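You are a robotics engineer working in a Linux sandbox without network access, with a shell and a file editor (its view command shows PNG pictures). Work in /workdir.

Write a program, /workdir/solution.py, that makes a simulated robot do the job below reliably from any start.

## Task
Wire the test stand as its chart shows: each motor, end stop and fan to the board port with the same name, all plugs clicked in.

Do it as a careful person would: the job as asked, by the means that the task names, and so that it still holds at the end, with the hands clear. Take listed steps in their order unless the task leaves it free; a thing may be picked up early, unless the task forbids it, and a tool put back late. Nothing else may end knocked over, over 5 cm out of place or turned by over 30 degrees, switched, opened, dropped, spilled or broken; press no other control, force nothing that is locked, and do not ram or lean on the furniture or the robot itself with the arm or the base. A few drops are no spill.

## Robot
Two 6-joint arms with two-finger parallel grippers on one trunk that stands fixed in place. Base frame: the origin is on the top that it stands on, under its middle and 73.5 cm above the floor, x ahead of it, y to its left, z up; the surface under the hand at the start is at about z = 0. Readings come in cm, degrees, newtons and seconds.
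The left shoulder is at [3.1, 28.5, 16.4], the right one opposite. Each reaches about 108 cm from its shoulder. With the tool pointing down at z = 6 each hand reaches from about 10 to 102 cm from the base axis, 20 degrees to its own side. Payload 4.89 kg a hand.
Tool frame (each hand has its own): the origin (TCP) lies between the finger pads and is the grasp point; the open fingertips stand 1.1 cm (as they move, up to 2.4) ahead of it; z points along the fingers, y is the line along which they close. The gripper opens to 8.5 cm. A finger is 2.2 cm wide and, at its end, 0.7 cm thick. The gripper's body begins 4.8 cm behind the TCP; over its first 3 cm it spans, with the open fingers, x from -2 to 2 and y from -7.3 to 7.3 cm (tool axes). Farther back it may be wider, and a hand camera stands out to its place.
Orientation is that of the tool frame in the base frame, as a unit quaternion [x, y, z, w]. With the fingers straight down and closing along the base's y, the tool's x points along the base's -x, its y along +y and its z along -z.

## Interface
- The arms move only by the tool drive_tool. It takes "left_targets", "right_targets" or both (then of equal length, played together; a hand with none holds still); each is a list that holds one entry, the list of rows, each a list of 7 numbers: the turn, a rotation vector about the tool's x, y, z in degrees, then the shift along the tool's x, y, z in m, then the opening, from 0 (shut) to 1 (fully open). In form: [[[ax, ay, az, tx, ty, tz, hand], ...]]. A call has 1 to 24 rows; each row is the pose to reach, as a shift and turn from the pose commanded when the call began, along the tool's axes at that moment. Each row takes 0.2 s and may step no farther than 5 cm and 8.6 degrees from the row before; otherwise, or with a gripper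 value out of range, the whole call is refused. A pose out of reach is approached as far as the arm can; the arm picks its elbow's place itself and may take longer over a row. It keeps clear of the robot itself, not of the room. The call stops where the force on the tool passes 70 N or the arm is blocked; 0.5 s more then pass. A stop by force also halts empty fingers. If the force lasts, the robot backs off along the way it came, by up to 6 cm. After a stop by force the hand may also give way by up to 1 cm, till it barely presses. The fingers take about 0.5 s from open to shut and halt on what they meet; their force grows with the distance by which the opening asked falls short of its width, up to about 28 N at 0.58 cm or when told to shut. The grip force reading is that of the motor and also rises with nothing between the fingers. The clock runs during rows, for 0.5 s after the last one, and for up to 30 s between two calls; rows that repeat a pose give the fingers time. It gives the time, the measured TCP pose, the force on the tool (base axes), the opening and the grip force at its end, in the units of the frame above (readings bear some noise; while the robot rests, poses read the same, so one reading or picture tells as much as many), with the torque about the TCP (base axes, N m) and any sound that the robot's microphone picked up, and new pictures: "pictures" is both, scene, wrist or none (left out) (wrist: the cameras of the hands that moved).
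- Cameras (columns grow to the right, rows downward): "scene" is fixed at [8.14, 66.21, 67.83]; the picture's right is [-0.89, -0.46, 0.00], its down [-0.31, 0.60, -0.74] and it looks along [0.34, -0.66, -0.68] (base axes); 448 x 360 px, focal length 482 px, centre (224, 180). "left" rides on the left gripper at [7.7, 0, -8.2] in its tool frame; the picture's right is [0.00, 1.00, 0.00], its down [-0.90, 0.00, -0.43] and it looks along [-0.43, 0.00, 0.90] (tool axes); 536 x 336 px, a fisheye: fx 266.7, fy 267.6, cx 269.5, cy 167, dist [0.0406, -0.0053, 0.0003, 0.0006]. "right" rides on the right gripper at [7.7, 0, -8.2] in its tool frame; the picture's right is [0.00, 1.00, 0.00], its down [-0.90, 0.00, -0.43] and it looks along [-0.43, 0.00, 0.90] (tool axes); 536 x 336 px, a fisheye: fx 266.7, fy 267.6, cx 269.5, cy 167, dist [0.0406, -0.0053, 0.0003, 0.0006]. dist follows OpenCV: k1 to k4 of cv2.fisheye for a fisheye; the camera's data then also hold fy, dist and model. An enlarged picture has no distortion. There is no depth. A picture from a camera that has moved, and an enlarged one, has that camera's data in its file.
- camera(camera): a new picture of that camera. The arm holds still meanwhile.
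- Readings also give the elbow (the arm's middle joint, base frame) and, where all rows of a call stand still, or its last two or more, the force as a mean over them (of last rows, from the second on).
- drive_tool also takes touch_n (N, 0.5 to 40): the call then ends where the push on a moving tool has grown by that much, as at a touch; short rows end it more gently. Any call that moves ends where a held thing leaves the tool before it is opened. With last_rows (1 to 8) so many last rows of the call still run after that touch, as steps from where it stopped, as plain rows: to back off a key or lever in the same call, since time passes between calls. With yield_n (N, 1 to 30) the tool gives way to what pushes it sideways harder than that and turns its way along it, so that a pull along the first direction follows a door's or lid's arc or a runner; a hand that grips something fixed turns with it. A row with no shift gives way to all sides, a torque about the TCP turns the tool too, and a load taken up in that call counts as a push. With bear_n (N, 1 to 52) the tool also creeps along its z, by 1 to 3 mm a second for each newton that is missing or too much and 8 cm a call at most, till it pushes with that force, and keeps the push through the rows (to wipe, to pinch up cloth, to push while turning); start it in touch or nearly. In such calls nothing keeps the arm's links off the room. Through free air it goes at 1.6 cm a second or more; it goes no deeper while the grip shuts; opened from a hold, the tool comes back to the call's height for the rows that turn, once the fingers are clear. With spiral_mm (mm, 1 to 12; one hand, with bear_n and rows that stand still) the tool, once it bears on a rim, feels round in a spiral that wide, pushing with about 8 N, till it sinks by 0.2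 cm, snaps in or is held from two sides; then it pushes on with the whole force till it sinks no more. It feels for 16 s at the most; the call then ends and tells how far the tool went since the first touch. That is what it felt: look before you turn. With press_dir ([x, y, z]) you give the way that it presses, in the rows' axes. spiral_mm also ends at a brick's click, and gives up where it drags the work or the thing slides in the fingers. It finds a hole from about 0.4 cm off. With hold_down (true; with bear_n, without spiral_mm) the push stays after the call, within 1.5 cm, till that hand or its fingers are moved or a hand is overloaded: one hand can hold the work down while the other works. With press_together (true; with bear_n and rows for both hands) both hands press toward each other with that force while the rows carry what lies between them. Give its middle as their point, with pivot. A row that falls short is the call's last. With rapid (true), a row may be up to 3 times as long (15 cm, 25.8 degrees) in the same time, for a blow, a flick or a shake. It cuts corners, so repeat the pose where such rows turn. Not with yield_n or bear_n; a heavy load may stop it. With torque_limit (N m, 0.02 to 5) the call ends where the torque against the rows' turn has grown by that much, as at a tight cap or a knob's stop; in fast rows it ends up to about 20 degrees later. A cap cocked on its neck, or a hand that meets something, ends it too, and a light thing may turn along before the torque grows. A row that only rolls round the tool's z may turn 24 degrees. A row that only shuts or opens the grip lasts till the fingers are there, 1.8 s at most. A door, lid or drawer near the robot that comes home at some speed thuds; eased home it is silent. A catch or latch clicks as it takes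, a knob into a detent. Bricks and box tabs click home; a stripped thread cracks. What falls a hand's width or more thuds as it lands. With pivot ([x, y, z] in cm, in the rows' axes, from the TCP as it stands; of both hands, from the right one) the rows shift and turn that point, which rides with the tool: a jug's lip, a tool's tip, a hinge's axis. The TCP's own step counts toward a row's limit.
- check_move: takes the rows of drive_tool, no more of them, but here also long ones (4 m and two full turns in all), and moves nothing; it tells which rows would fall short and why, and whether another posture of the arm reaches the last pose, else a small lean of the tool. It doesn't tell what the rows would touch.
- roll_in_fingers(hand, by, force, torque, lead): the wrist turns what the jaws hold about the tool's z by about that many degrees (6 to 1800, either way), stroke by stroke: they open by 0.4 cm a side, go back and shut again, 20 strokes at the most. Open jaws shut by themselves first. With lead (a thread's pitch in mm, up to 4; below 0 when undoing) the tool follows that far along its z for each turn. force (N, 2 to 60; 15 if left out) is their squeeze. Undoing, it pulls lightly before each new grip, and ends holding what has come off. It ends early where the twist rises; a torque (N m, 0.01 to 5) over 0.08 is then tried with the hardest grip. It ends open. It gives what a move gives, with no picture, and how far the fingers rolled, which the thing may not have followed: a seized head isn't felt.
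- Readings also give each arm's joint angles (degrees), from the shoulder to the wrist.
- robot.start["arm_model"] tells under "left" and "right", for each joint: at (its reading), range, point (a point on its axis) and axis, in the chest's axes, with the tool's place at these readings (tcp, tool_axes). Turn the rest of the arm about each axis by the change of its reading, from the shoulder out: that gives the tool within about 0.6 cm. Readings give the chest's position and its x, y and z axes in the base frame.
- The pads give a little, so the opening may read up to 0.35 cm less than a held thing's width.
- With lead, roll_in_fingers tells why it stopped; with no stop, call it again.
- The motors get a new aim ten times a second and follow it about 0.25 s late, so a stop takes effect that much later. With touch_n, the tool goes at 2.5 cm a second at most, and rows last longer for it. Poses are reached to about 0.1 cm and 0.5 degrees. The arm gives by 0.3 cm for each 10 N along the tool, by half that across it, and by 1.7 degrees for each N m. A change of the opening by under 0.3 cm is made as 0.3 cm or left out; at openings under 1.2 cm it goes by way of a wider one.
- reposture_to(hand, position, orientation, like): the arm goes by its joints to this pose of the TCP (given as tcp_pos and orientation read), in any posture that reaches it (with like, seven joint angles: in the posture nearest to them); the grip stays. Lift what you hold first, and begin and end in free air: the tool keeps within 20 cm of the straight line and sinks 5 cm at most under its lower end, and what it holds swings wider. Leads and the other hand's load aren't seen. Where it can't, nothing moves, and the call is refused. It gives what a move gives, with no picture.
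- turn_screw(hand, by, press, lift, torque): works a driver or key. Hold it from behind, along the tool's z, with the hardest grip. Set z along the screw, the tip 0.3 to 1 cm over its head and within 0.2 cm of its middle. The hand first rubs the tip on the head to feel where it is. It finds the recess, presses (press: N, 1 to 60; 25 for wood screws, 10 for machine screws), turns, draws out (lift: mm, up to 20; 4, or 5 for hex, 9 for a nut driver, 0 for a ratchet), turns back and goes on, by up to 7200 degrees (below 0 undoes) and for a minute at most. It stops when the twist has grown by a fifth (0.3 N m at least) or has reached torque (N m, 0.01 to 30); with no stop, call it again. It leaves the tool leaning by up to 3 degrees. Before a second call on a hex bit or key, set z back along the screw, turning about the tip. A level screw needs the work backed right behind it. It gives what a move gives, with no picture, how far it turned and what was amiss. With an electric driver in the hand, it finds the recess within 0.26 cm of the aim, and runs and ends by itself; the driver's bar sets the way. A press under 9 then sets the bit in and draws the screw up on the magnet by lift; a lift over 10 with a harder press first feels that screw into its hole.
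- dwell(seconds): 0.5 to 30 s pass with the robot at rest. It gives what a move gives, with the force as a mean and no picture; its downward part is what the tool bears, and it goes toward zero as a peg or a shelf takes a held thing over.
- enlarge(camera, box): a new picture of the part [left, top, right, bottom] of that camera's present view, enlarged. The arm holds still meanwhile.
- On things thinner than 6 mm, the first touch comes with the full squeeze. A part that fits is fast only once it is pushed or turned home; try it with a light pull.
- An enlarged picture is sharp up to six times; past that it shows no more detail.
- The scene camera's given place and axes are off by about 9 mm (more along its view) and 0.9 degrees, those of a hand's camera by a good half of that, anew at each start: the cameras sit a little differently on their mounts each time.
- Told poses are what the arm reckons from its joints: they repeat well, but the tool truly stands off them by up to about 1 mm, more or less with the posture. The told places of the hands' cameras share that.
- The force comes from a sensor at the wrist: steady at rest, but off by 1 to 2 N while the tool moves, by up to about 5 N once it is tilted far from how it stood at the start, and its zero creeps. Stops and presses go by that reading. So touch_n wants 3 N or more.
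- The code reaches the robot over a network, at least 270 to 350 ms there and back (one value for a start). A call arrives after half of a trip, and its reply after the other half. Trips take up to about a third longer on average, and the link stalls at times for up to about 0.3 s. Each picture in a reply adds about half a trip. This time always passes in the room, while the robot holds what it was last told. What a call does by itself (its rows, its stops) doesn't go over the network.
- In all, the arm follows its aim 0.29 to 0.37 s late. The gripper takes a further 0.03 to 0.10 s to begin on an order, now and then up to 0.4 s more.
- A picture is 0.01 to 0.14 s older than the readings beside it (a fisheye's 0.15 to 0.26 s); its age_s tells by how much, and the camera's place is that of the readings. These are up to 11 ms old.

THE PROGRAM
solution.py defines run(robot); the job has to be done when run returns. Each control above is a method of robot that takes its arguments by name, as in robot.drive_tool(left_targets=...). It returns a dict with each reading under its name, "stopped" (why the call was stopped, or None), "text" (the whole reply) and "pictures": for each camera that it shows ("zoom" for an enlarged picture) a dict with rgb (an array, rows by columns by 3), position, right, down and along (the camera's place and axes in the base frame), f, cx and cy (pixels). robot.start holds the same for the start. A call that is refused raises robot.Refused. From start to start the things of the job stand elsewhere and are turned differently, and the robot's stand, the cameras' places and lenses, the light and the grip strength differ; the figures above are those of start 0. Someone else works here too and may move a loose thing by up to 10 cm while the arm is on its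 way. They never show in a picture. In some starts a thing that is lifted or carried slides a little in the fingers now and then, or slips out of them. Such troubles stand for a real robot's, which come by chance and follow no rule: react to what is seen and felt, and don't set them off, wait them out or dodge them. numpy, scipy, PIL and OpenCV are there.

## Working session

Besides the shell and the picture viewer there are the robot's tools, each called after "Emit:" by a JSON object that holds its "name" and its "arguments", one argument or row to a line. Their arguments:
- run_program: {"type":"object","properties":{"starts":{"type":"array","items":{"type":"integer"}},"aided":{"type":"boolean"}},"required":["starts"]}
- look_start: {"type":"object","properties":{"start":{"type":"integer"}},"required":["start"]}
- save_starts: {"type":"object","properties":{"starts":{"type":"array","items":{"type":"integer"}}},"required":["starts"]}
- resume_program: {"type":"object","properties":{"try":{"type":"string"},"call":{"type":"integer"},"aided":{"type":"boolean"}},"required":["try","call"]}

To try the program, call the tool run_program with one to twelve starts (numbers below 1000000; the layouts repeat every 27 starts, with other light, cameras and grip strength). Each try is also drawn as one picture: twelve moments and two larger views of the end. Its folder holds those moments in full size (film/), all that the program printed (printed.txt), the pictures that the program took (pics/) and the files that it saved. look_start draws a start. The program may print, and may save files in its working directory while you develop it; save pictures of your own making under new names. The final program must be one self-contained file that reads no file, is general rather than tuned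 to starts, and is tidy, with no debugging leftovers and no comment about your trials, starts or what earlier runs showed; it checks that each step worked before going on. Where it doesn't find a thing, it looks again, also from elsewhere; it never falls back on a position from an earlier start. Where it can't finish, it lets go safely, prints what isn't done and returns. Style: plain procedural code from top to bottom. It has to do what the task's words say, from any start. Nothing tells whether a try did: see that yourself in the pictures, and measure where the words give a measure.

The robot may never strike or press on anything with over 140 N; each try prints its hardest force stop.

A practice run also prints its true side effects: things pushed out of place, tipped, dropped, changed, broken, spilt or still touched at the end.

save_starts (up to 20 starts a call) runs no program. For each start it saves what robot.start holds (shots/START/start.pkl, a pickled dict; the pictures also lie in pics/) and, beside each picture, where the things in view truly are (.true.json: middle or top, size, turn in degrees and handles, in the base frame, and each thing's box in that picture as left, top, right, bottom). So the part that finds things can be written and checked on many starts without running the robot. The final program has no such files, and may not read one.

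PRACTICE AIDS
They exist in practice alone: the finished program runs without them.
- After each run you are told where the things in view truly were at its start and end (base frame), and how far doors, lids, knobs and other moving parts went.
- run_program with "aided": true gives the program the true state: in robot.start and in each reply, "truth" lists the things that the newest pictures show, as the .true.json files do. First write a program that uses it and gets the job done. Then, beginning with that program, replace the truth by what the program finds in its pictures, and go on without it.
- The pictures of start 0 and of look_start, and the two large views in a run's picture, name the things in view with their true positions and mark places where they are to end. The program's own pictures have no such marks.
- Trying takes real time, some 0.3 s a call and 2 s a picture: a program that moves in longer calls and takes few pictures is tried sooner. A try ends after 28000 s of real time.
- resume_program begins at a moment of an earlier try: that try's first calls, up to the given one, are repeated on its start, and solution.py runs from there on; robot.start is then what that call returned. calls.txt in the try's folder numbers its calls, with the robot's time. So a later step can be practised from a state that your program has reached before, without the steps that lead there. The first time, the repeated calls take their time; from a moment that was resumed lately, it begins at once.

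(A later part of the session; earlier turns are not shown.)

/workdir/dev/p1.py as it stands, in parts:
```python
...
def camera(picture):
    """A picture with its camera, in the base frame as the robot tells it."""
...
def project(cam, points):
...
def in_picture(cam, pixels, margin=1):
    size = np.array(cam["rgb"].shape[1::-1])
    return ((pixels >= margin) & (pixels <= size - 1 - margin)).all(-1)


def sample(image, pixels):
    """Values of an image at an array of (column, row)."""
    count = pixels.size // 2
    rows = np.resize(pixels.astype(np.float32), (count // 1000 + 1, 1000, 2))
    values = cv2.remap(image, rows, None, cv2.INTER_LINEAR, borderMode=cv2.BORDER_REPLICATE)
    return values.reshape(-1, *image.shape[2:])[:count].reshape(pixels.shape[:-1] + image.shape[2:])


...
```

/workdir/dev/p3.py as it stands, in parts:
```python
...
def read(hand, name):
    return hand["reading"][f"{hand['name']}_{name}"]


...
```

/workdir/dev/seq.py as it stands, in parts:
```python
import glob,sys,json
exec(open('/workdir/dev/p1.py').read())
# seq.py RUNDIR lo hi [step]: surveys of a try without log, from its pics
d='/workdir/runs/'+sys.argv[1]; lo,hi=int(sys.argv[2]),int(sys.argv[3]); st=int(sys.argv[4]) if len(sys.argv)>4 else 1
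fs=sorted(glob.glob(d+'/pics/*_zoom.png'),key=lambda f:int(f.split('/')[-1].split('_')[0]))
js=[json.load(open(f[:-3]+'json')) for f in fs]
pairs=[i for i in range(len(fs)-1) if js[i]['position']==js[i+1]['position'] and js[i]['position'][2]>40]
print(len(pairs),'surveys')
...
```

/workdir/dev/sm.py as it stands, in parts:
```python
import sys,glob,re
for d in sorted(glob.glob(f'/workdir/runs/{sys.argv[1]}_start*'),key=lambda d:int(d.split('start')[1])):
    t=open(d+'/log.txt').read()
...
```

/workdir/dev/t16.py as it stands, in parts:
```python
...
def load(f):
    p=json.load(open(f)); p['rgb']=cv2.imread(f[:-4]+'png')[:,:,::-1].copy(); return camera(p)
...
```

```bash
cd /workdir; sed -n 1000,1448p solution.py
```

```text
                                 free=0.1 * np.argmax(np.r_[under[::way], True])))
    return ends


def hemmed_in(end):
    """Whether a cord crosses a loose plug, or another plug lies where the fingers must go."""
    def within(points, half_length, half_width):
        return (abs((points - end["pose"][:2]) @ turn("z", end["pose"][2])[:2, :2]) < [half_length, half_width]).all(1).any()

    return (within(np.vstack([end["cords"], end["path"][10:]]), 1.8, 0.8)
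            or within(np.vstack([end["plugs"], plug_points([end["partner"]])]), 1.7, 1.85))


def off_robot(hand, points):
    """How far points are from the robot's trunk and from its arms' feet."""
    feet = [(hand["robot"].start["arm_model"][name]["point"][0][:2], 10.5) for name in SIDE] + [((0, 0), 7)]
    return np.min([np.linalg.norm(in_base_frame(hand, points) - place, axis=-1) - radius for place, radius in feet], 0)


def out_of_reach(hand, points):
    """Whether plugs at these points would be hard to get at, with the camera behind them."""
    x, y = in_base_frame(hand, points).T
    return ((points[:, 0] > -6) | (x < 13) | (abs(points[:, 1]) > 35) | (abs(y) > 10 + 1.05 * x)
            | (off_robot(hand, points - [10, 0]) < 2.5))


def place_cost(hand, end, points, keep_off):
    """How bad it would be for a plug to lie at these points."""
    return (15 * ramp(depth_in(points, keep_off), -3.5, 0) + 12 * out_of_reach(hand, points)
            + 5 * ramp(distance(points, end["cords"]), 3.0, 1.5) + 7 * ramp(distance(points, end["plugs"]), 3.5, 2.0))


def move_cost(hand, end, moves, keep_off):
    """What each (x, y, twist) of a lead's end costs, wherever it is pinched; that counts in the lead's other plug."""
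    pose, partner, steps = end["pose"], end["partner"], moves[:, :2]
    length, backward = np.linalg.norm(steps, axis=1), unit(end["path"][20] - pose[:2])
    swing = np.degrees(np.arctan2(steps @ [backward[1], -backward[0]], 10))
    askew = abs(wrap(pose[2] + 0.5 * moves[:, 2] + 0.6 * swing))
    cost = (0.12 * length + 3 * ramp(length, 5, 2) + 20 * (length < 2) + 4 * ramp(askew, 45, 150) + 6 * ramp(askew, 90, 180)
            + 0.015 * abs(moves[:, 2]) + 8 * ramp(steps @ backward, end["free"] - 2, end["free"] + 3))
    if partner["port"] is None:
        apart, legs = partner["pose"][:2] - pose[:2], end["path"][-21] - end["path"][20]
        across = unit(legs - legs @ backward * backward)
        other = partner["pose"][:2] + (np.linalg.norm(apart) < 8) * np.outer(steps @ backward, backward)
        cost += 0.4 * place_cost(hand, end, other, keep_off) + 6 * np.maximum(steps @ across - (apart @ across - 3.0), 0)
    return cost


def lead_grip(end, k):
    """Where to pinch a lead: for k above 0 at that point of its cord's path, at 0 by its plug, and below 0 further forward.

    A cord is taken a little off its middle if a finger must get in beside another one.
    """
    path, pose = end["path"], end["pose"]
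    if k <= 0:
        return np.array([*placed(pose, np.array([-0.6 * k, 0, 0]))[0, :2], pose[2]])
    along, others = unit(path[k - 2] - path[k + 2]), np.vstack([end["cords"], path[k + 9:]])
    away = path[k] - others[np.linalg.norm(others - path[k], axis=1).argmin()]
    aside = 0.3 * (np.linalg.norm(away) < 1.7) * unit(away - away @ along * along)
    return np.array([*(path[k] + aside), np.degrees(np.arctan2(along[1], along[0]))])


def grip_cost(view, end, k, grip, opening):
    """What speaks against pinching a lead at its k-th grip."""
    room = np.outer((-1, 1), opening / 2 + np.array([0, 0.35, 0.7])).ravel()
    fingers = placed(grip, lattice(np.arange(-1.3, 1.4, 0.2), room, (-0.4,)))
    crowded = shows(view, "thing", fingers).max() + shows(view, "unseen", fingers).max()
    if k <= 0:
        return 2 * crowded + 99 * (hemmed_in(dict(end, pose=grip)) or not end["seen"]) - 0.25 * k
    path = end["path"]
    shown = shows(view, end["colour"], np.c_[path[k - 2:k + 3], np.full(5, CORD_RADIUS)]).mean()
    neighbour = distance(path[k - 2:k + 3], np.vstack([end["cords"], path[k + 9:]])).min()
    return 0.5 + 0.06 * k + 8 * crowded + 6 * ramp(shown, 0.5, 0.2) + 8 * ramp(neighbour, 1.1, 0.7)


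def plan_drag(hand, view, end, keep_off, tried):
    """Where to pinch a plug or its cord, and where to take it so that the plug lies free and outside some outlines.

    Gives the cheapest plan that is in reach, or None.
    """
    path, pose, port = end["path"], end["pose"], end["partner"]["port"]
    twists = (0,) if abs(pose[2]) < 75 else (0, -35, 35, -70, 70)
    moves = np.array(list(itertools.product(np.arange(-22.5, 9.1, 1.5), np.arange(-10.5, 10.6, 1.5), twists)))
    steps, turns = moves[:, :2], turn("z", moves[:, 2:])[:, :2, :2]
    length, shares = np.linalg.norm(steps, axis=1), np.linspace(0.1, 1, 10)[:, None, None]
    common, plans = move_cost(hand, end, moves, keep_off), []
    for k in (-2, 0, *range(4, 35, 2)):
        grip, opening = lead_grip(end, k), 1.5 if k > 0 else 2.3
        plug = grip[:2] + steps + turns @ (pose - grip)[:2]
        fingers_way, plug_way = grip[:2] + shares * steps, pose[:2] + shares * (plug - pose[:2])
        cost = (common + place_cost(hand, end, plug, keep_off) + grip_cost(view, end, k, grip, opening)
                + max(k, 0) * (0.002 * abs(moves[:, 2]) + 0.012 * np.linalg.norm(steps - length[:, None] * unit((grip - pose)[:2]), axis=1))
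                + 12 * (distance(fingers_way, end["anchored"]) < 1.3).any(0) + 5 * (distance(plug_way, end["cords"]) < 0.7)[2:].any(0)
                + length * (0.2 * (distance(fingers_way, end["cords"]) < 1.3) + 0.4 * (distance(fingers_way, end["plugs"]) < 1.8)
                            + 0.3 * (distance(plug_way, end["plugs"]) < 1.2)).mean(0)
                + sum(2 + 3 * past["failed"] for past in tried if past["colour"] == end["colour"] and abs(past["k"] - k) < 4))
        if port is not None:
            cost += 10 * np.maximum(np.linalg.norm(fingers_way[-1] - [-3, port], axis=1) - (CORD_LENGTH - k / 2 - 6), 0)
        plans += [{"cost": cost[i], "colour": end["colour"], "k": k, "grip": grip, "move": moves[i], "opening": opening}
                  for i in np.argsort(cost)[:3]]
    for plan in sorted(plans, key=lambda plan: plan["cost"]):
        grip, clearance = plan["grip"], 0.04 if plan["k"] > 0 else 0.4
        for facing in sorted(wrap(grip[2] + np.array([0, 180])), key=abs):
            poses = pinch_pose(grip, facing, 0, clearance), pinch_pose(grip + plan["move"], facing + plan["move"][2], 0, clearance + 0.1)
            if plan["cost"] < 60 and can_pinch(hand, *poses):
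                return dict(plan, poses=poses)
    return None


def drag(hand, plan, lift):
    """Pinches a cord or a plug, lifts it and draws it over the top. Gives whether it got there."""
    start, end = plan["poses"]
    held = pinch(hand, start, plan["opening"], 1.25) > 0.1
    arrived = held and move(hand, raised(start, lift), raised(end, min(lift, 5)), touch_n=4)
    if held and not arrived:
        back = (start[0] - hand["aim"][0]) * [1, 1, 0]
        shift(hand, min(np.linalg.norm(back), 3) * unit(back))
    if held:
        shift(hand, (end[0][2] - hand["aim"][0][2]) * UP, touch_n=4)
    let_go(hand)
    return arrived


# ---------------------------------------------------------------- laying the leads apart

def pair_pose(first, second):
    """The pose midway between two plugs, and how far the second is from the first along it, across it and in heading."""
    twist = wrap(second[2] - first[2])
    pose = np.array([*(first + second)[:2] / 2, wrap(first[2] + twist / 2)])
    return pose, abs(np.array([*((second - first)[:2] @ turn("z", pose[2])[:2, :2]), twist]))


def pair_play(lead, others):
    """How much wider than a lead's two plugs the fingers may open to take both, or None if they can't."""
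    pose, apart = pair_pose(*(end["pose"] for end in lead["ends"]))
    along, across = abs((plug_points([end for other in others for end in other["ends"]]) - pose[:2]) @ turn("z", pose[2])[:2, :2]).T
    room = across[along < 1.9].min(initial=99) - apart[1] / 2 - BODY[1] - FINGER_THICKNESS
    side_by_side = all(end["seen"] for end in lead["ends"]) and (apart < [1.1, 5.8, 35]).all()
    held_down = distance(plug_points(lead["ends"]), cord_points(itertools.filterfalse(is_loose, others))).min() < 0.8
    return min(2 * room, 1.2) if side_by_side and room > 0.25 and not held_down else None


def footprint(lead):
    """Points along a loose lead from nose to nose."""
    first, last = (placed(end["pose"], np.array([[NOSE_END, 0, 0], [0, 0, 0]]))[0] for end in lead["ends"])
    return np.vstack([first, lead["path"][np.linspace(0, len(lead["path"]) - 1, 22).astype(int)], last[::-1]])[:, :2]


def plugs_of(points):
    return points[..., [0, 1, -2, -1], :]


def gap(first, second):
    """The least distance between two sets of points; one of them may be a stack of sets."""
    return (distance(first, second) if second.ndim == 2 else distance(second, first)).min(-1)


def clash(first, goal, later):
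    """How much a lead hinders one that is wired before it and then ends up at a goal; all as footprints."""
    swept = np.concatenate([first + share * (goal - first) for share in (0.25, 0.5, 0.75, 1)], -2)
    return (10 * ramp(gap(first, later), 2.4, 1.0) + 5 * ramp(gap(plugs_of(first), plugs_of(later)), 4.5, 2.2)
            + 4 * ramp(gap(swept, plugs_of(later)), 2.8, 0.8) + 2 * ramp(gap(swept, later), 1.5, 0.5))


def weigh_berths(hand, view, lead, job, bows):
    """A lead's footprint as it lies and at each place that it might be carried to, with those places and their own costs."""
    points, (pose, _) = footprint(lead), pair_pose(*(end["pose"] for end in lead["ends"]))
    berth = np.array(BERTHS[abs(job)]) * [1, np.sign(job)]
    poses = np.array([pose, *itertools.product(np.arange(-28, -6.9, 1.5), berth[1] + np.arange(-15, 15.1, 1.5), range(-36, 37, 12))])
    points = poses[:, None, :2] + (points - pose[:2]) @ turn("z", poses[:, 2:] - pose[2])[:, :2, :2].transpose(0, 2, 1)
    astray = (out_of_reach(hand, poses[:, :2]) | (off_robot(hand, points).min(1) < 1.5) | (abs(points[..., 1]).max(1) > 38)
              | (shows(view, "unseen", np.insert(points, 2, 0, axis=2)).mean(1) > 0.1))
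    costs = (12 * ramp(depth_in(plugs_of(points), bows).max(1), -2, 0.3) + 2 * ramp(depth_in(points, bows).max(1), -1, 1)
             + 0.1 * np.linalg.norm(poses[:, :2] - berth, axis=1) + 0.02 * abs(poses[:, 2]))
    costs[1:] += 4 + 50 * astray[1:]
    return {"lead": lead, "job": job, "poses": poses, "points": points, "costs": costs}


def best_carries(queue, moved, depth, known):
    """The gain of the best few carries, and those as (lead's number in the queue, its place's number)."""
    best = 0, []
    for k, item in enumerate(queue):
        if depth and item["play"] and k not in moved and item["below"] <= moved.keys():
            costs = item["costs"].copy()
            for j, other in enumerate(queue):
                key, points = (k, j, moved.get(j, 0)), other["points"][moved.get(j, 0)]
                if j != k and key not in known:
                    known[key] = clash(item["points"], item["goal"], points) if k < j else clash(points, other["goal"], item["points"])
                costs += known.get(key, 0) * queue[min(j, k)]["weight"]
            place = 1 + costs[1:].argmin()
            gain, later = best_carries(queue, {**moved, k: place}, depth - 1, known)
            best = max(best, (0.95 * gain + costs[0] - costs[place], [(k, place)] + later))
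    return best


def plan_carry(hand, view, leads, jobs, plugged, bows, carried):
    """The next lead to lift off the others or out of their way, with the place for it; or None."""
    queue, left = [], list(leads)
    for job in jobs + [-y * hand["half"] for y in BERTHS]:
        lead = lead_for(job, left, plugged)
        if lead is not None and is_loose(lead):
            left = [other for other in left if other is not lead]
            queue.append(weigh_berths(hand, view, lead, job, bows + [bow(item["job"]) for item in queue if item["job"] in jobs]))
    for item in queue:
        lead, job = item["lead"], item["job"]
        others = [other for other in leads if other is not lead]
        port = natural_port({"path": lead["path"][:, :2]}, job)
        item["goal"] = bow(port)[np.linspace(0, 64, item["points"].shape[1]).astype(int), :2]
        item["below"] = {next((j for j, it in enumerate(queue) if it["lead"] is other), -1) for other in others if covered(view, lead, other).any()}
        item["play"] = pair_play(lead, others) if job in jobs or (lead["path"][:, 1] * hand["half"]).max() > -4 else None
        item["weight"] = 1.0 if job in jobs else 0.3
        item["costs"][1:] += 3 * carried.count(job)
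    known = {}
    for _ in range(12):
        carries = best_carries(queue, {}, 3, known)[1]
        if not carries:
            return None
        item, place = queue[carries[0][0]], carries[0][1]
        if not can_pinch(hand, plug_pinch(item["poses"][0])):
            item["play"] = None
        elif can_pinch(hand, plug_pinch(item["poses"][0]), plug_pinch(item["poses"][place])):
            return dict(item, goal=item["poses"][place])
        else:
            item["costs"][1:] += 50 * (np.linalg.norm((item["poses"][1:] - item["poses"][place]) / [3, 3, 20], axis=1) < 1)
    return None


def carry(hand, plan):
    """Takes a lead by both plugs, tilts its loop up, and lays it down at its new place. Gives whether it got there."""
    lead, goal = plan["lead"], plan["goal"]
    close = look_closely(hand, lead["colour"], *(end["pose"] for end in lead["ends"]))
    if close is None:
        return False
    pose, apart = pair_pose(*close[1:])
    width, grip = take_plug(hand, close[0], pose, min(apart[1] + 2 * BODY[1] + plan["play"], FULL_OPENING))
    tilted, short_of_goal = (grip[0], LEAN - 22), placed(goal, np.array([-1.0, 0, 0]))[0]
    arrived = abs(width - 4 * BODY[1]) < 0.3 and move(
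        hand, holding(grip, [*pose[:2], 2], pose[2]), holding(tilted, [*pose[:2], 7], pose[2]),
        holding(tilted, [*short_of_goal[:2], 7], goal[2]), holding(grip, [*goal[:2], 2], goal[2]), touch_n=6)
    if read(hand, "gripper_width") > 1 and width > 1:
        set_down(hand, grip)
    let_go(hand)
    return arrived


# ---------------------------------------------------------------- the job

def natural_port(end, job):
    """Of a job's two ports, the one that this plug reaches without putting a loop in its cord."""
    x, y = (end["path"] - end["path"][0]).T
    return (min if x[:-1] @ y[1:] < y[:-1] @ x[1:] else max)(job, MATE[job])


def lead_for(job, leads, plugged):
    """The lead that is begun for a job, else the loose one that lies nearest to where it is wanted, else None."""
    side, colour = np.sign(job), dict(PORTS)[job]
    if {job, MATE[job]} & plugged:
        return next((lead for lead in leads if any(end["port"] in (job, MATE[job]) for end in lead["ends"])), None)
    jobs = [y for y in BOARD_Y if y * side > 0 and dict(PORTS)[y] == colour and not {y, MATE[y]} & plugged]
    loose = [lead for lead in leads if is_loose(lead) and lead["colour"] == colour]
    loose = sorted(loose, key=lambda lead: -side * lead["path"][:, 1].mean())[:len(jobs)]
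    return loose[0 if abs(job) == max(map(abs, jobs)) else -1] if loose else None


def buried(end, bows):
    """Whether a plug of a loose lead lies among the bows."""
    return is_loose(end["lead"]) and depth_in(end["pose"][:2], bows) > -1


def trouble(hand, end, bows, tried):
    """What speaks against taking a plug where it lies; 0 if nothing does."""
    pose = end["pose"]
    return (4 * (not end["seen"]) + 2 * hemmed_in(end) + 1.2 * buried(end, bows) + 8 * (not can_pinch(hand, plug_pinch(pose)))
            + 0.6 * sum(past["k"] == 0 and np.linalg.norm((past["grip"] - pose)[:2]) < 1.5 for past in tried))


def next_plug(hand, ends, job, bows, tried):
    """Of a lead's loose ends the one to go on with, its port, its trouble, and the end that is to blame for that."""
    ways = []
    for end in ends:
        own = trouble(hand, end, bows, tried)
        if end["partner"]["port"] is not None:
            return end, MATE[end["partner"]["port"]], own, end
        other, port = next(other for other in ends if other is not end), natural_port(end, job)
        others = 1.2 * buried(other, bows)
        spread = (other["pose"][1] - port) * np.sign(MATE[port] - port)
        ways.append((own + 4 * ramp(spread, 12, -2), end, port, max(own, others), end if own >= others else other))
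    return min(ways, key=lambda way: way[0])[1:]


def hanging_routes(view, x, y, port):
    """Ways to a port on which a lead is lifted till it hangs free, and is laid down afresh; the best one first."""
    trailing, routes = np.array([-5, 5 * np.sign(MATE[port] - port)]), []
    spot = free_spot(view, trailing + [-14, (port + MATE[port]) / 2]) - trailing
    for height, limit in itertools.product(HANGING_HEIGHTS, (30, 22, 18, 15, 12, 8)):
        up, down = np.clip([(x - 3, y), spot], [-20, -limit], [0, limit])
        routes.append([(*up, 12), (*up, height), (*down, min(height, 36)), (*down, 20), (-8, port, 6)])
    return routes


def first_in_reach(hand, x, y, routes):
    """The first of some routes that the arm can follow from a place, else the last one."""
    for route in routes[:-1]:
        points = np.array([(x, y, 14), (x, y, CARRYING_HEIGHT), *route])
        points = np.linspace(points[:-1], points[1:], 3, endpoint=False).transpose(1, 0, 2).reshape(-1, 3)
        if in_reach(hand, *[raised(plug_pinch(np.array([*point[:2], 0])), point[2] - BODY[2]) for point in [*points, route[-1]]]):
            return route
    return routes[-1]


def plain_routes(x, y, port):
    """The straight way to a port, and one that keeps nearer to the stand."""
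    return [[(-8, port, CARRYING_HEIGHT)], [(max(x, -8), y, CARRYING_HEIGHT), (-7, port, CARRYING_HEIGHT)]]


def plan_route(hand, view, end, port, bows):
    """Points through which a plug is carried, so that the other one of its lead gets neither caught nor twisted."""
    x, y, yaw = end["pose"]
    routes = []
    if is_loose(end["lead"]):
        ahead = max(-12 - x, 0)
        lane = end["partner"]["pose"][:2] + np.outer(np.linspace(0, ahead + 3, 6), [1, 0])
        if depth_in(lane, bows).max() < -1.5:
            routes = [[(x + ahead, y, CARRYING_HEIGHT), (-9, port, CARRYING_HEIGHT)]]
        else:
            routes = [[(turn_x, port, CARRYING_HEIGHT)] for turn_x in (-16, -13, -10.5) if turn_x > x]
        if end["pinned"] or abs(yaw) > 80:
            routes = hanging_routes(view, x, y, port) + routes
    return first_in_reach(hand, x, y, routes + plain_routes(x, y, port))


def make_way(hand, view, leads, ends, jobs, plugged, bows, tried):
    """A plan to draw back a plug that lies where the next job's lead has to go, or None."""
    taken = [lead_for(job, leads, plugged) for job in jobs]
    sweeps = [np.vstack([bow(job)] + ([] if lead is None else [lead["path"]])) for job, lead in zip(jobs, taken)]
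    for end in sorted(ends, key=lambda end: -end["pose"][0]):
        place = end["pose"][:2]
        in_the_way = depth_in(place, sweeps[:1]) > 0.3 or depth_in(place, [bow(jobs[0])]) > -1.5
        if in_the_way and end["seen"] and is_loose(end["lead"]) and end["lead"] is not taken[0] and not buried(end, bows):
            before = next((k for k, lead in enumerate(taken) if lead is end["lead"]), len(taken))
            plan = plan_drag(hand, view, end, bows + sweeps[:before], tried)
            if plan and plan["cost"] < 13:
                return plan
    return None


def set_free(hand, view, culprit, ends, bows, tried):
    """A plan to draw a plug that can't be taken, or the plug beside it, to a better place; or None."""
    near = [end for end in ends if end is culprit or hemmed_in(culprit) and np.linalg.norm((end["pose"] - culprit["pose"])[:2]) < 2.6]
    plans = [plan_drag(hand, view, end, bows if is_loose(end["lead"]) else [], tried) for end in near]
    return min(filter(None, plans), key=lambda plan: plan["cost"], default=None)


def wire_side(hand, plugged):
    """Wires the half of the stand that this hand serves, making room where that is needed."""
    order = [y * hand["half"] for y in BERTHS]
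    tries, cleared, tried, carried, job = dict.fromkeys(order, 0), dict.fromkeys(order, 0), [], [], None
    for _ in range(70):
        if heard(hand, "pop"):
            plugged -= {y for y in sorted(plugged) if y * hand["half"] > -2 and not press_home(hand, y)}
        jobs = sorted([job for job in order if not {job, MATE[job]} <= plugged and tries[job] < 20],
                      key=lambda job: (tries[job] // 10, not {job, MATE[job]} & plugged))
        if not jobs:
            return
        tried = tried if job == jobs[0] else []
        job, count = jobs[0], tries[jobs[0]] % 10
        view, leads = survey(hand, plugged, (0, 0, 0, 5, 0, 0, -5, 0, 0, -20)[count])
        if "pop" in hand["sounds"]:
            continue
        ends, lead = loose_ends(view, leads), lead_for(job, leads, plugged)
        bows = [other["path"] for other in leads if all(end["port"] is not None for end in other["ends"])]
        own = [end for end in ends if end["lead"] is lead]
        if not own:
            tries[job] += 3
            continue
        if is_loose(lead) and cleared[job] < 8:
            cleared[job] += 1
            plan = plan_carry(hand, view, leads, jobs, plugged, bows, carried)
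            if plan:
                carry(hand, plan)
                carried.append(plan["job"])
                continue
            plan = make_way(hand, view, leads, ends, jobs, plugged, bows, tried)
            if plan:
                tried.append(dict(plan, failed=not drag(hand, plan, 2)))
                continue
        tries[job] += 1
        begun = own[0]["partner"]["port"]
        if begun is not None and count in (5, 9):
            route = first_in_reach(hand, -5, begun, hanging_routes(view, -5, begun, begun) + plain_routes(-5, begun, begun))
            if not plug_afresh(hand, view, lead["colour"], begun, route):
                plugged.remove(begun)
            tried = []
            continue
        end, port, risk, culprit = next_plug(hand, own, job, bows, tried)
        drags = max(count - sum("poses" not in past for past in tried), 0)
        plan = set_free(hand, view, culprit, ends, bows, tried) if risk > 0.7 + 0.3 * drags else None
        if plan:
            shaken_out = count in (3, 7) and is_loose(lead) and depth_in(lead["path"], bows).max() < -1
            tried.append(dict(plan, failed=not drag(hand, plan, 20 if shaken_out else 2 if count < 5 else 5)))
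        elif risk < 4 and plug_in(hand, view, end, port, plan_route(hand, view, end, port, bows)):
            plugged.add(port)
            tries[job], tried, carried = 0, [], []
        else:
            tried.append({"colour": end["colour"], "k": 0, "grip": end["pose"], "failed": True})


def lost_plugs(hand, plugged):
    """Looks over the plugged ports of this half once more and feels those that seem empty. Gives the ones that are."""
    view, _ = survey(hand, plugged, 0)
    lost = set()
    for y, colour in PORTS:
        back = lattice([-2 * BODY[0]], (y - 0.5, y + 0.5), PORT_Z + np.array([-0.4, 0, 0.4]))
        empty = max(shows(view, name, back).max() for name in (colour, "unseen")) < 0.3
        if y in plugged and y * hand["half"] > 0 and empty and not press_home(hand, y):
            lost.add(y)
    return lost


def run(robot):
    hands = {side: new_hand(robot, name) for name, side in SIDE.items()}
    plugged, stand = set(), None
    # Each half is served by the arm across from it, which has the most room there; the near arm tries what is left.
    for arm, half in itertools.product((-1, 1, -1), (1, -1)):
        if all(y in plugged for y, _ in PORTS if y * half > 0):
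            continue
        hand, idle = hands[arm * half], hands[-arm * half]
        hand["half"] = half
        if not park(idle):
            continue
        unpark(hand)
        stand = find_stand(hand) if stand is None else stand
        if stand is None:
            continue
        if not hand["measured"]:
            stand = measure_stand(hand, stand)
        try:
            if hand["measured"]:
                wire_side(hand, plugged)
                plugged -= lost_plugs(hand, plugged)
        except robot.Refused as refusal:
            print(f"The {hand['name']} arm refused a call: {refusal}")
            if hand["opening"] == 0:
                shift(hand, min(3.0 - hand["aim"][0][2], 0) * UP, touch_n=4)
                let_go(hand)
        if travel(hand, swung(hand, 0), FULL_OPENING):
            unpark(idle)
    missing = [name for name, y in zip(CHART, BOARD_Y) if not {y, MATE[y]} <= plugged]
    print("Not wired: " + ", ".join(missing) if missing else "All leads are wired and clicked in.")
```

```bash
cd /workdir; ls runs/039_start212; cat runs/039_start212/printed.txt; wc -l runs/039_start212/calls.txt; tail -80 runs/039_start212/calls.txt | cut -c1-220; python dev/seq.py 039_start212 0 40
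```

```text
calls.txt
film
film.png
pics
printed.txt
solution.py
Not wired: PART FAN
771 runs/039_start212/calls.txt
692 1280.3 s enlarge
693 1280.8 s enlarge
694 1285.4 s drive_tool
695 1285.7 s enlarge
696 1286.2 s enlarge
697 1290.9 s drive_tool
698 1291.3 s enlarge
699 1291.7 s enlarge
700 1295.8 s drive_tool
701 1296.1 s enlarge
702 1296.6 s enlarge
703 1300.6 s drive_tool
704 1300.9 s enlarge
705 1301.4 s enlarge
706 1305.4 s drive_tool
707 1305.7 s enlarge
708 1306.2 s enlarge
709 1312.6 s drive_tool
710 1316.1 s drive_tool
711 1319.4 s drive_tool
712 1320.9 s drive_tool
713 1324.4 s drive_tool
714 1327.7 s drive_tool
715 1329.8 s drive_tool
716 1330.1 s enlarge
717 1330.6 s enlarge
718 1334.9 s drive_tool
719 1335.2 s enlarge
720 1335.7 s enlarge
721 1340.3 s drive_tool
722 1340.5 s enlarge
723 1341.0 s enlarge
724 1345.7 s drive_tool
725 1346.0 s enlarge
726 1346.4 s enlarge
727 1351.3 s drive_tool
728 1351.6 s enlarge
729 1352.1 s enlarge
730 1356.2 s drive_tool
731 1356.5 s enlarge
732 1357.0 s enlarge
733 1360.9 s drive_tool
734 1361.2 s enlarge
735 1361.7 s enlarge
736 1365.7 s drive_tool
737 1366.0 s enlarge
738 1366.5 s enlarge
739 1370.9 s drive_tool
740 1375.2 s drive_tool
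741 1379.3 s drive_tool
742 1380.9 s drive_tool
743 1384.4 s drive_tool
744 1387.7 s drive_tool
745 1391.6 s drive_tool
746 1391.9 s enlarge
747 1392.4 s enlarge
748 1396.7 s drive_tool
749 1397.0 s enlarge
750 1397.5 s enlarge
751 1402.3 s drive_tool
752 1402.6 s enlarge
753 1403.1 s enlarge
754 1407.8 s drive_tool
755 1408.2 s enlarge
756 1408.7 s enlarge
757 1413.4 s drive_tool
758 1413.7 s enlarge
759 1414.2 s enlarge
760 1418.2 s drive_tool
761 1418.5 s enlarge
762 1419.0 s enlarge
763 1423.0 s drive_tool
764 1423.3 s enlarge
765 1423.7 s enlarge
766 1427.7 s drive_tool
767 1428.0 s enlarge
768 1428.5 s enlarge
769 1435.0 s drive_tool
770 1438.7 s drive_tool
771 1442.0 s drive_tool
20 surveys
```

View /workdir/v/a.png

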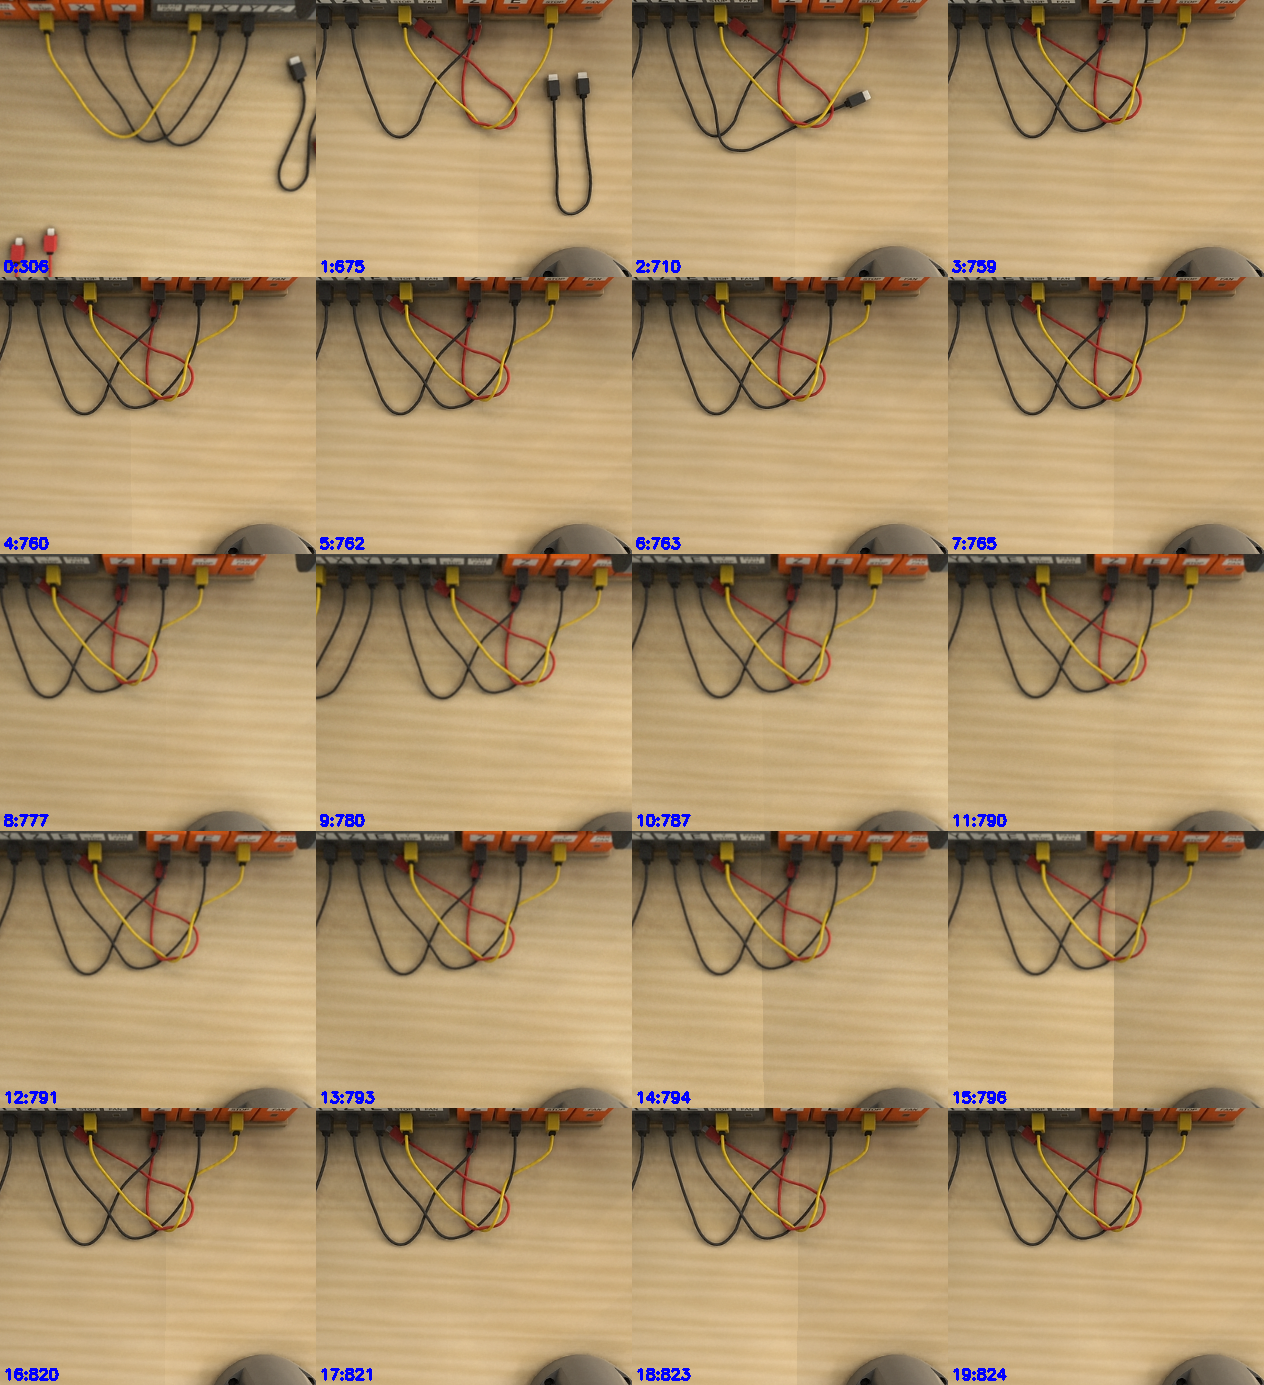

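```bash
cd /workdir; ls runs/039_start212/pics | grep png | tr '\n' ' '; ls runs/039_start212/film
```

```text
000_left.png 000_right.png 000_scene.png 007_right.png 009_right.png 012_zoom.png 014_zoom.png 017_zoom.png 019_zoom.png 022_zoom.png 024_zoom.png 025_zoom.png 030_zoom.png 049_zoom.png 050_zoom.png 056_zoom.png 066_zoom.png 084_zoom.png 085_zoom.png 090_zoom.png 103_zoom.png 122_zoom.png 123_zoom.png 129_zoom.png 142_zoom.png 162_zoom.png 163_zoom.png 167_zoom.png 176_zoom.png 195_zoom.png 196_zoom.png 201_zoom.png 214_zoom.png 232_zoom.png 233_zoom.png 251_zoom.png 252_zoom.png 256_zoom.png 268_zoom.png 286_zoom.png 287_zoom.png 306_zoom.png 307_zoom.png 312_zoom.png 325_zoom.png 343_zoom.png 344_zoom.png 348_zoom.png 361_zoom.png 379_zoom.png 380_zoom.png 389_zoom.png 391_zoom.png 393_zoom.png 395_zoom.png 397_zoom.png 400_zoom.png 401_zoom.png 405_zoom.png 420_zoom.png 421_zoom.png 438_zoom.png 439_zoom.png 454_zoom.png 455_zoom.png 472_zoom.png 473_zoom.png 477_zoom.png 492_zoom.png 493_zoom.png 512_zoom.png 513_zoom.png 518_zoom.png 530_zoom.png 547_zoom.png 548_zoom.png 552_zoom.png 564_zoom.png 581_zoom.png 582_zoom.png 591_zoom.png 604_zoom.png 623_zoom.png 624_zoom.png 641_zoom.png 642_zoom.png 646_zoom.png 654_zoom.png 658_zoom.png 675_zoom.png 676_zoom.png 682_zoom.png 693_zoom.png 710_zoom.png 711_zoom.png 716_zoom.png 725_zoom.png 743_zoom.png 744_zoom.png 746_zoom.png 747_zoom.png 749_zoom.png 750_zoom.png 752_zoom.png 754_zoom.png 756_zoom.png 757_zoom.png 759_zoom.png 760_zoom.png 762_zoom.png 763_zoom.png 765_zoom.png 766_zoom.png 774_zoom.png 775_zoom.png 777_zoom.png 778_zoom.png 780_zoom.png 781_zoom.png 783_zoom.png 784_zoom.png 786_zoom.png 787_zoom.png 790_zoom.png 791_zoom.png 793_zoom.png 794_zoom.png 796_zoom.png 797_zoom.png 805_zoom.png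 806_zoom.png 808_zoom.png 809_zoom.png 811_zoom.png 812_zoom.png 814_zoom.png 815_zoom.png 817_zoom.png 818_zoom.png 820_zoom.png 821_zoom.png 823_zoom.png 824_zoom.png 827_zoom.png 828_zoom.png 00_0s.png
01_44s.png
02_104s.png
03_160s.png
04_228s.png
05_360s.png
06_498s.png
07_763s.png
08_893s.png
09_1044s.png
10_1286s.png
11_1442s.png
```

View /workdir/runs/039_start212/film.png

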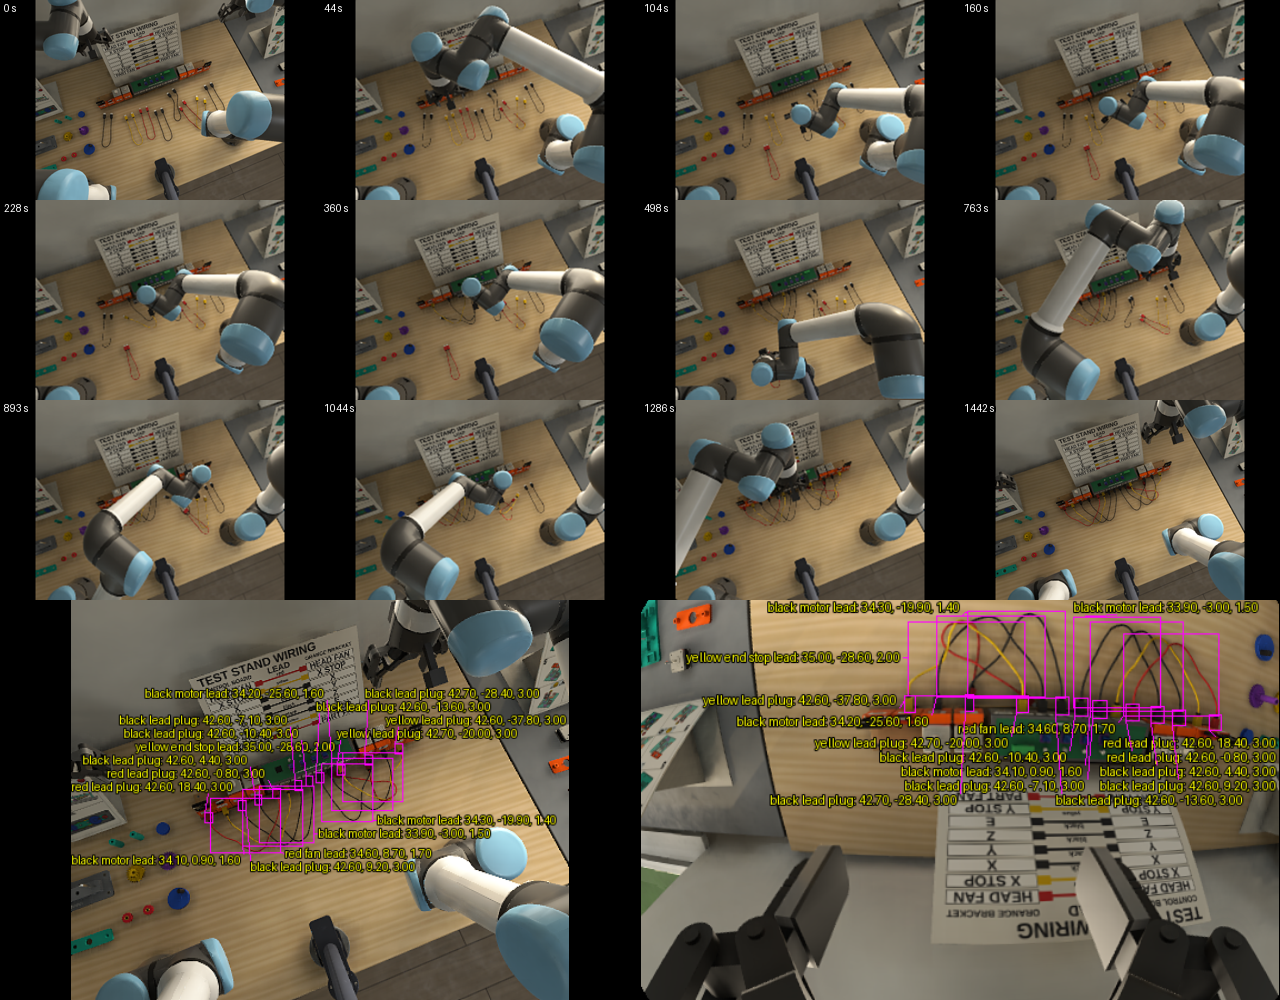

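```bash
cd /workdir; sed -i "s/js\[i\]\['position'\]==js\[i+1\]\['position'\] and/np.linalg.norm(np.subtract(js[i]['position'],js[i+1]['position']))<0.5 and int(fs[i+1].split('\/')[-1][:-9])-int(fs[i].split('\/')[-1][:-9])==1 and/" dev/seq.py; python dev/seq.py 039_start212 11 23
```

```text
48 surveys
```

View /workdir/v/a.png

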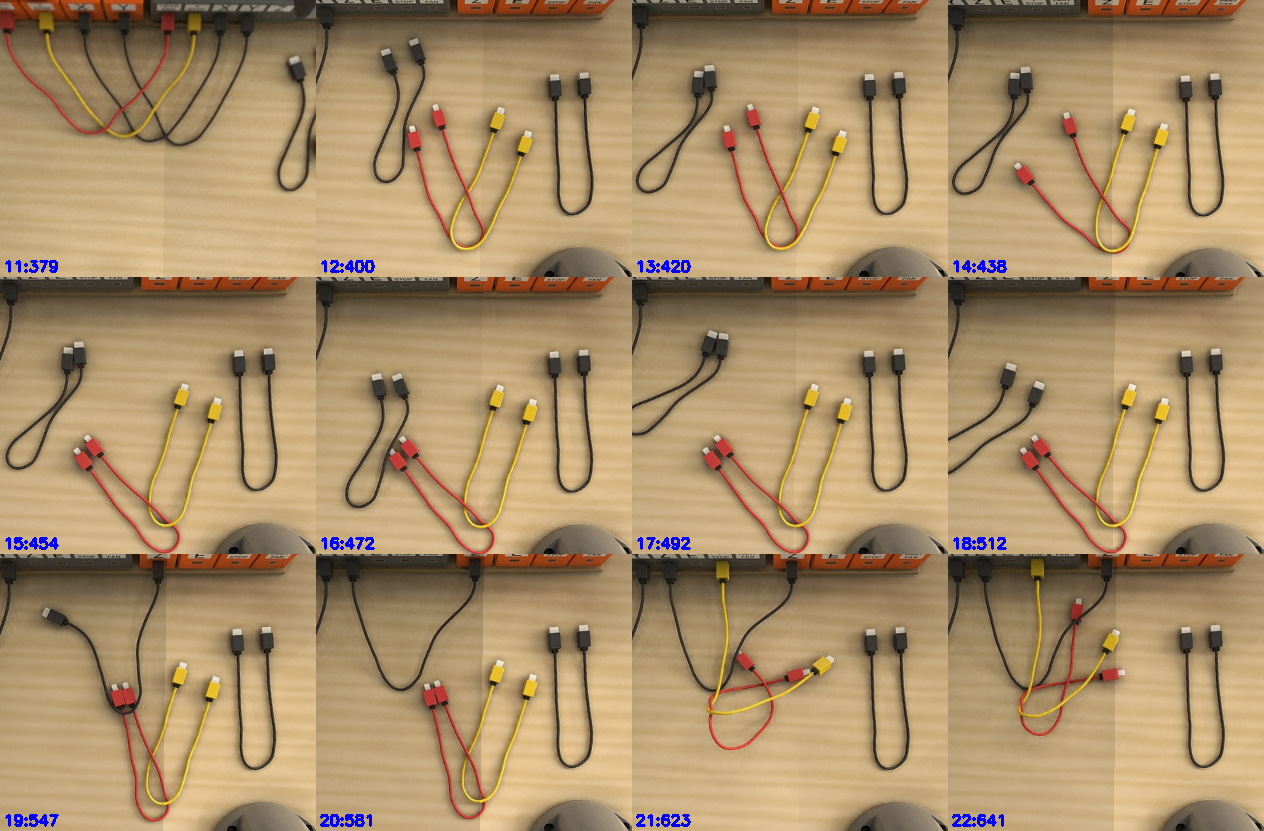

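```bash
cd /workdir
cat > dev/fin.py <<'EOF'
import glob,sys,json,re
exec(open('/workdir/dev/p1.py').read())
# fin.py RUN: the last survey of each half of each try, seen from above
ims=[]
for d in sorted(glob.glob(f'/workdir/runs/{sys.argv[1]}_start*'),key=lambda d:int(d.split('start')[1])):
    fs=sorted(glob.glob(d+'/pics/*_zoom.png'),key=lambda f:int(f.split('/')[-1].split('_')[0]))
    js=[json.load(open(f[:-3]+'json')) for f in fs]; no=[int(f.split('/')[-1].split('_')[0]) for f in fs]
    pairs=[i for i in range(len(fs)-1) if no[i+1]-no[i]==1 and js[i]['position'][2]>40]
    ys=np.array([js[i]['position'][1] for i in pairs]); y0=ys[0]
    left=[i for i,y in zip(pairs,ys) if abs(y-y0)<1.5][-1]; right=[i for i,y in zip(pairs,ys) if abs(y-y0+28)<1.8][-1]
    sel=[left,left+1,right,right+1]
    cams=[camera(dict(js[k],rgb=cv2.imread(fs[k]))) for k in sel]
    mid=np.mean([c['place'] for c in cams],0)
    xs=mid[0]+np.arange(21.5,-1.5,-0.11); ys=mid[1]+np.arange(34.5,-34.5,-0.11)
    g=np.stack(np.meshgrid(xs,ys,[2.5],indexing='ij'),-1)[:,:,0]
    im=np.zeros(g.shape,np.uint8)
    for c in cams:
        px=project(c,g); m=in_picture(c,px)&((g[...,1]-mid[1])*(c['place'][1]-mid[1])>=0)
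        im[m]=sample(c['rgb'],px)[m]
    im=(255*(im/np.percentile(im[120:],70)*0.66).clip(0,1)**0.85).astype(np.uint8)
    cv2.putText(im,d.split('start')[1],(3,im.shape[0]-6),0,0.7,(255,0,0),2); ims.append(im)
if len(ims)%2: ims.append(ims[0]*0)
cv2.imwrite('/workdir/v/a.png',np.vstack([np.hstack(ims[k:k+2]) for k in range(0,len(ims),2)]))
EOF
python dev/fin.py 039
```

```text
(no output)
```

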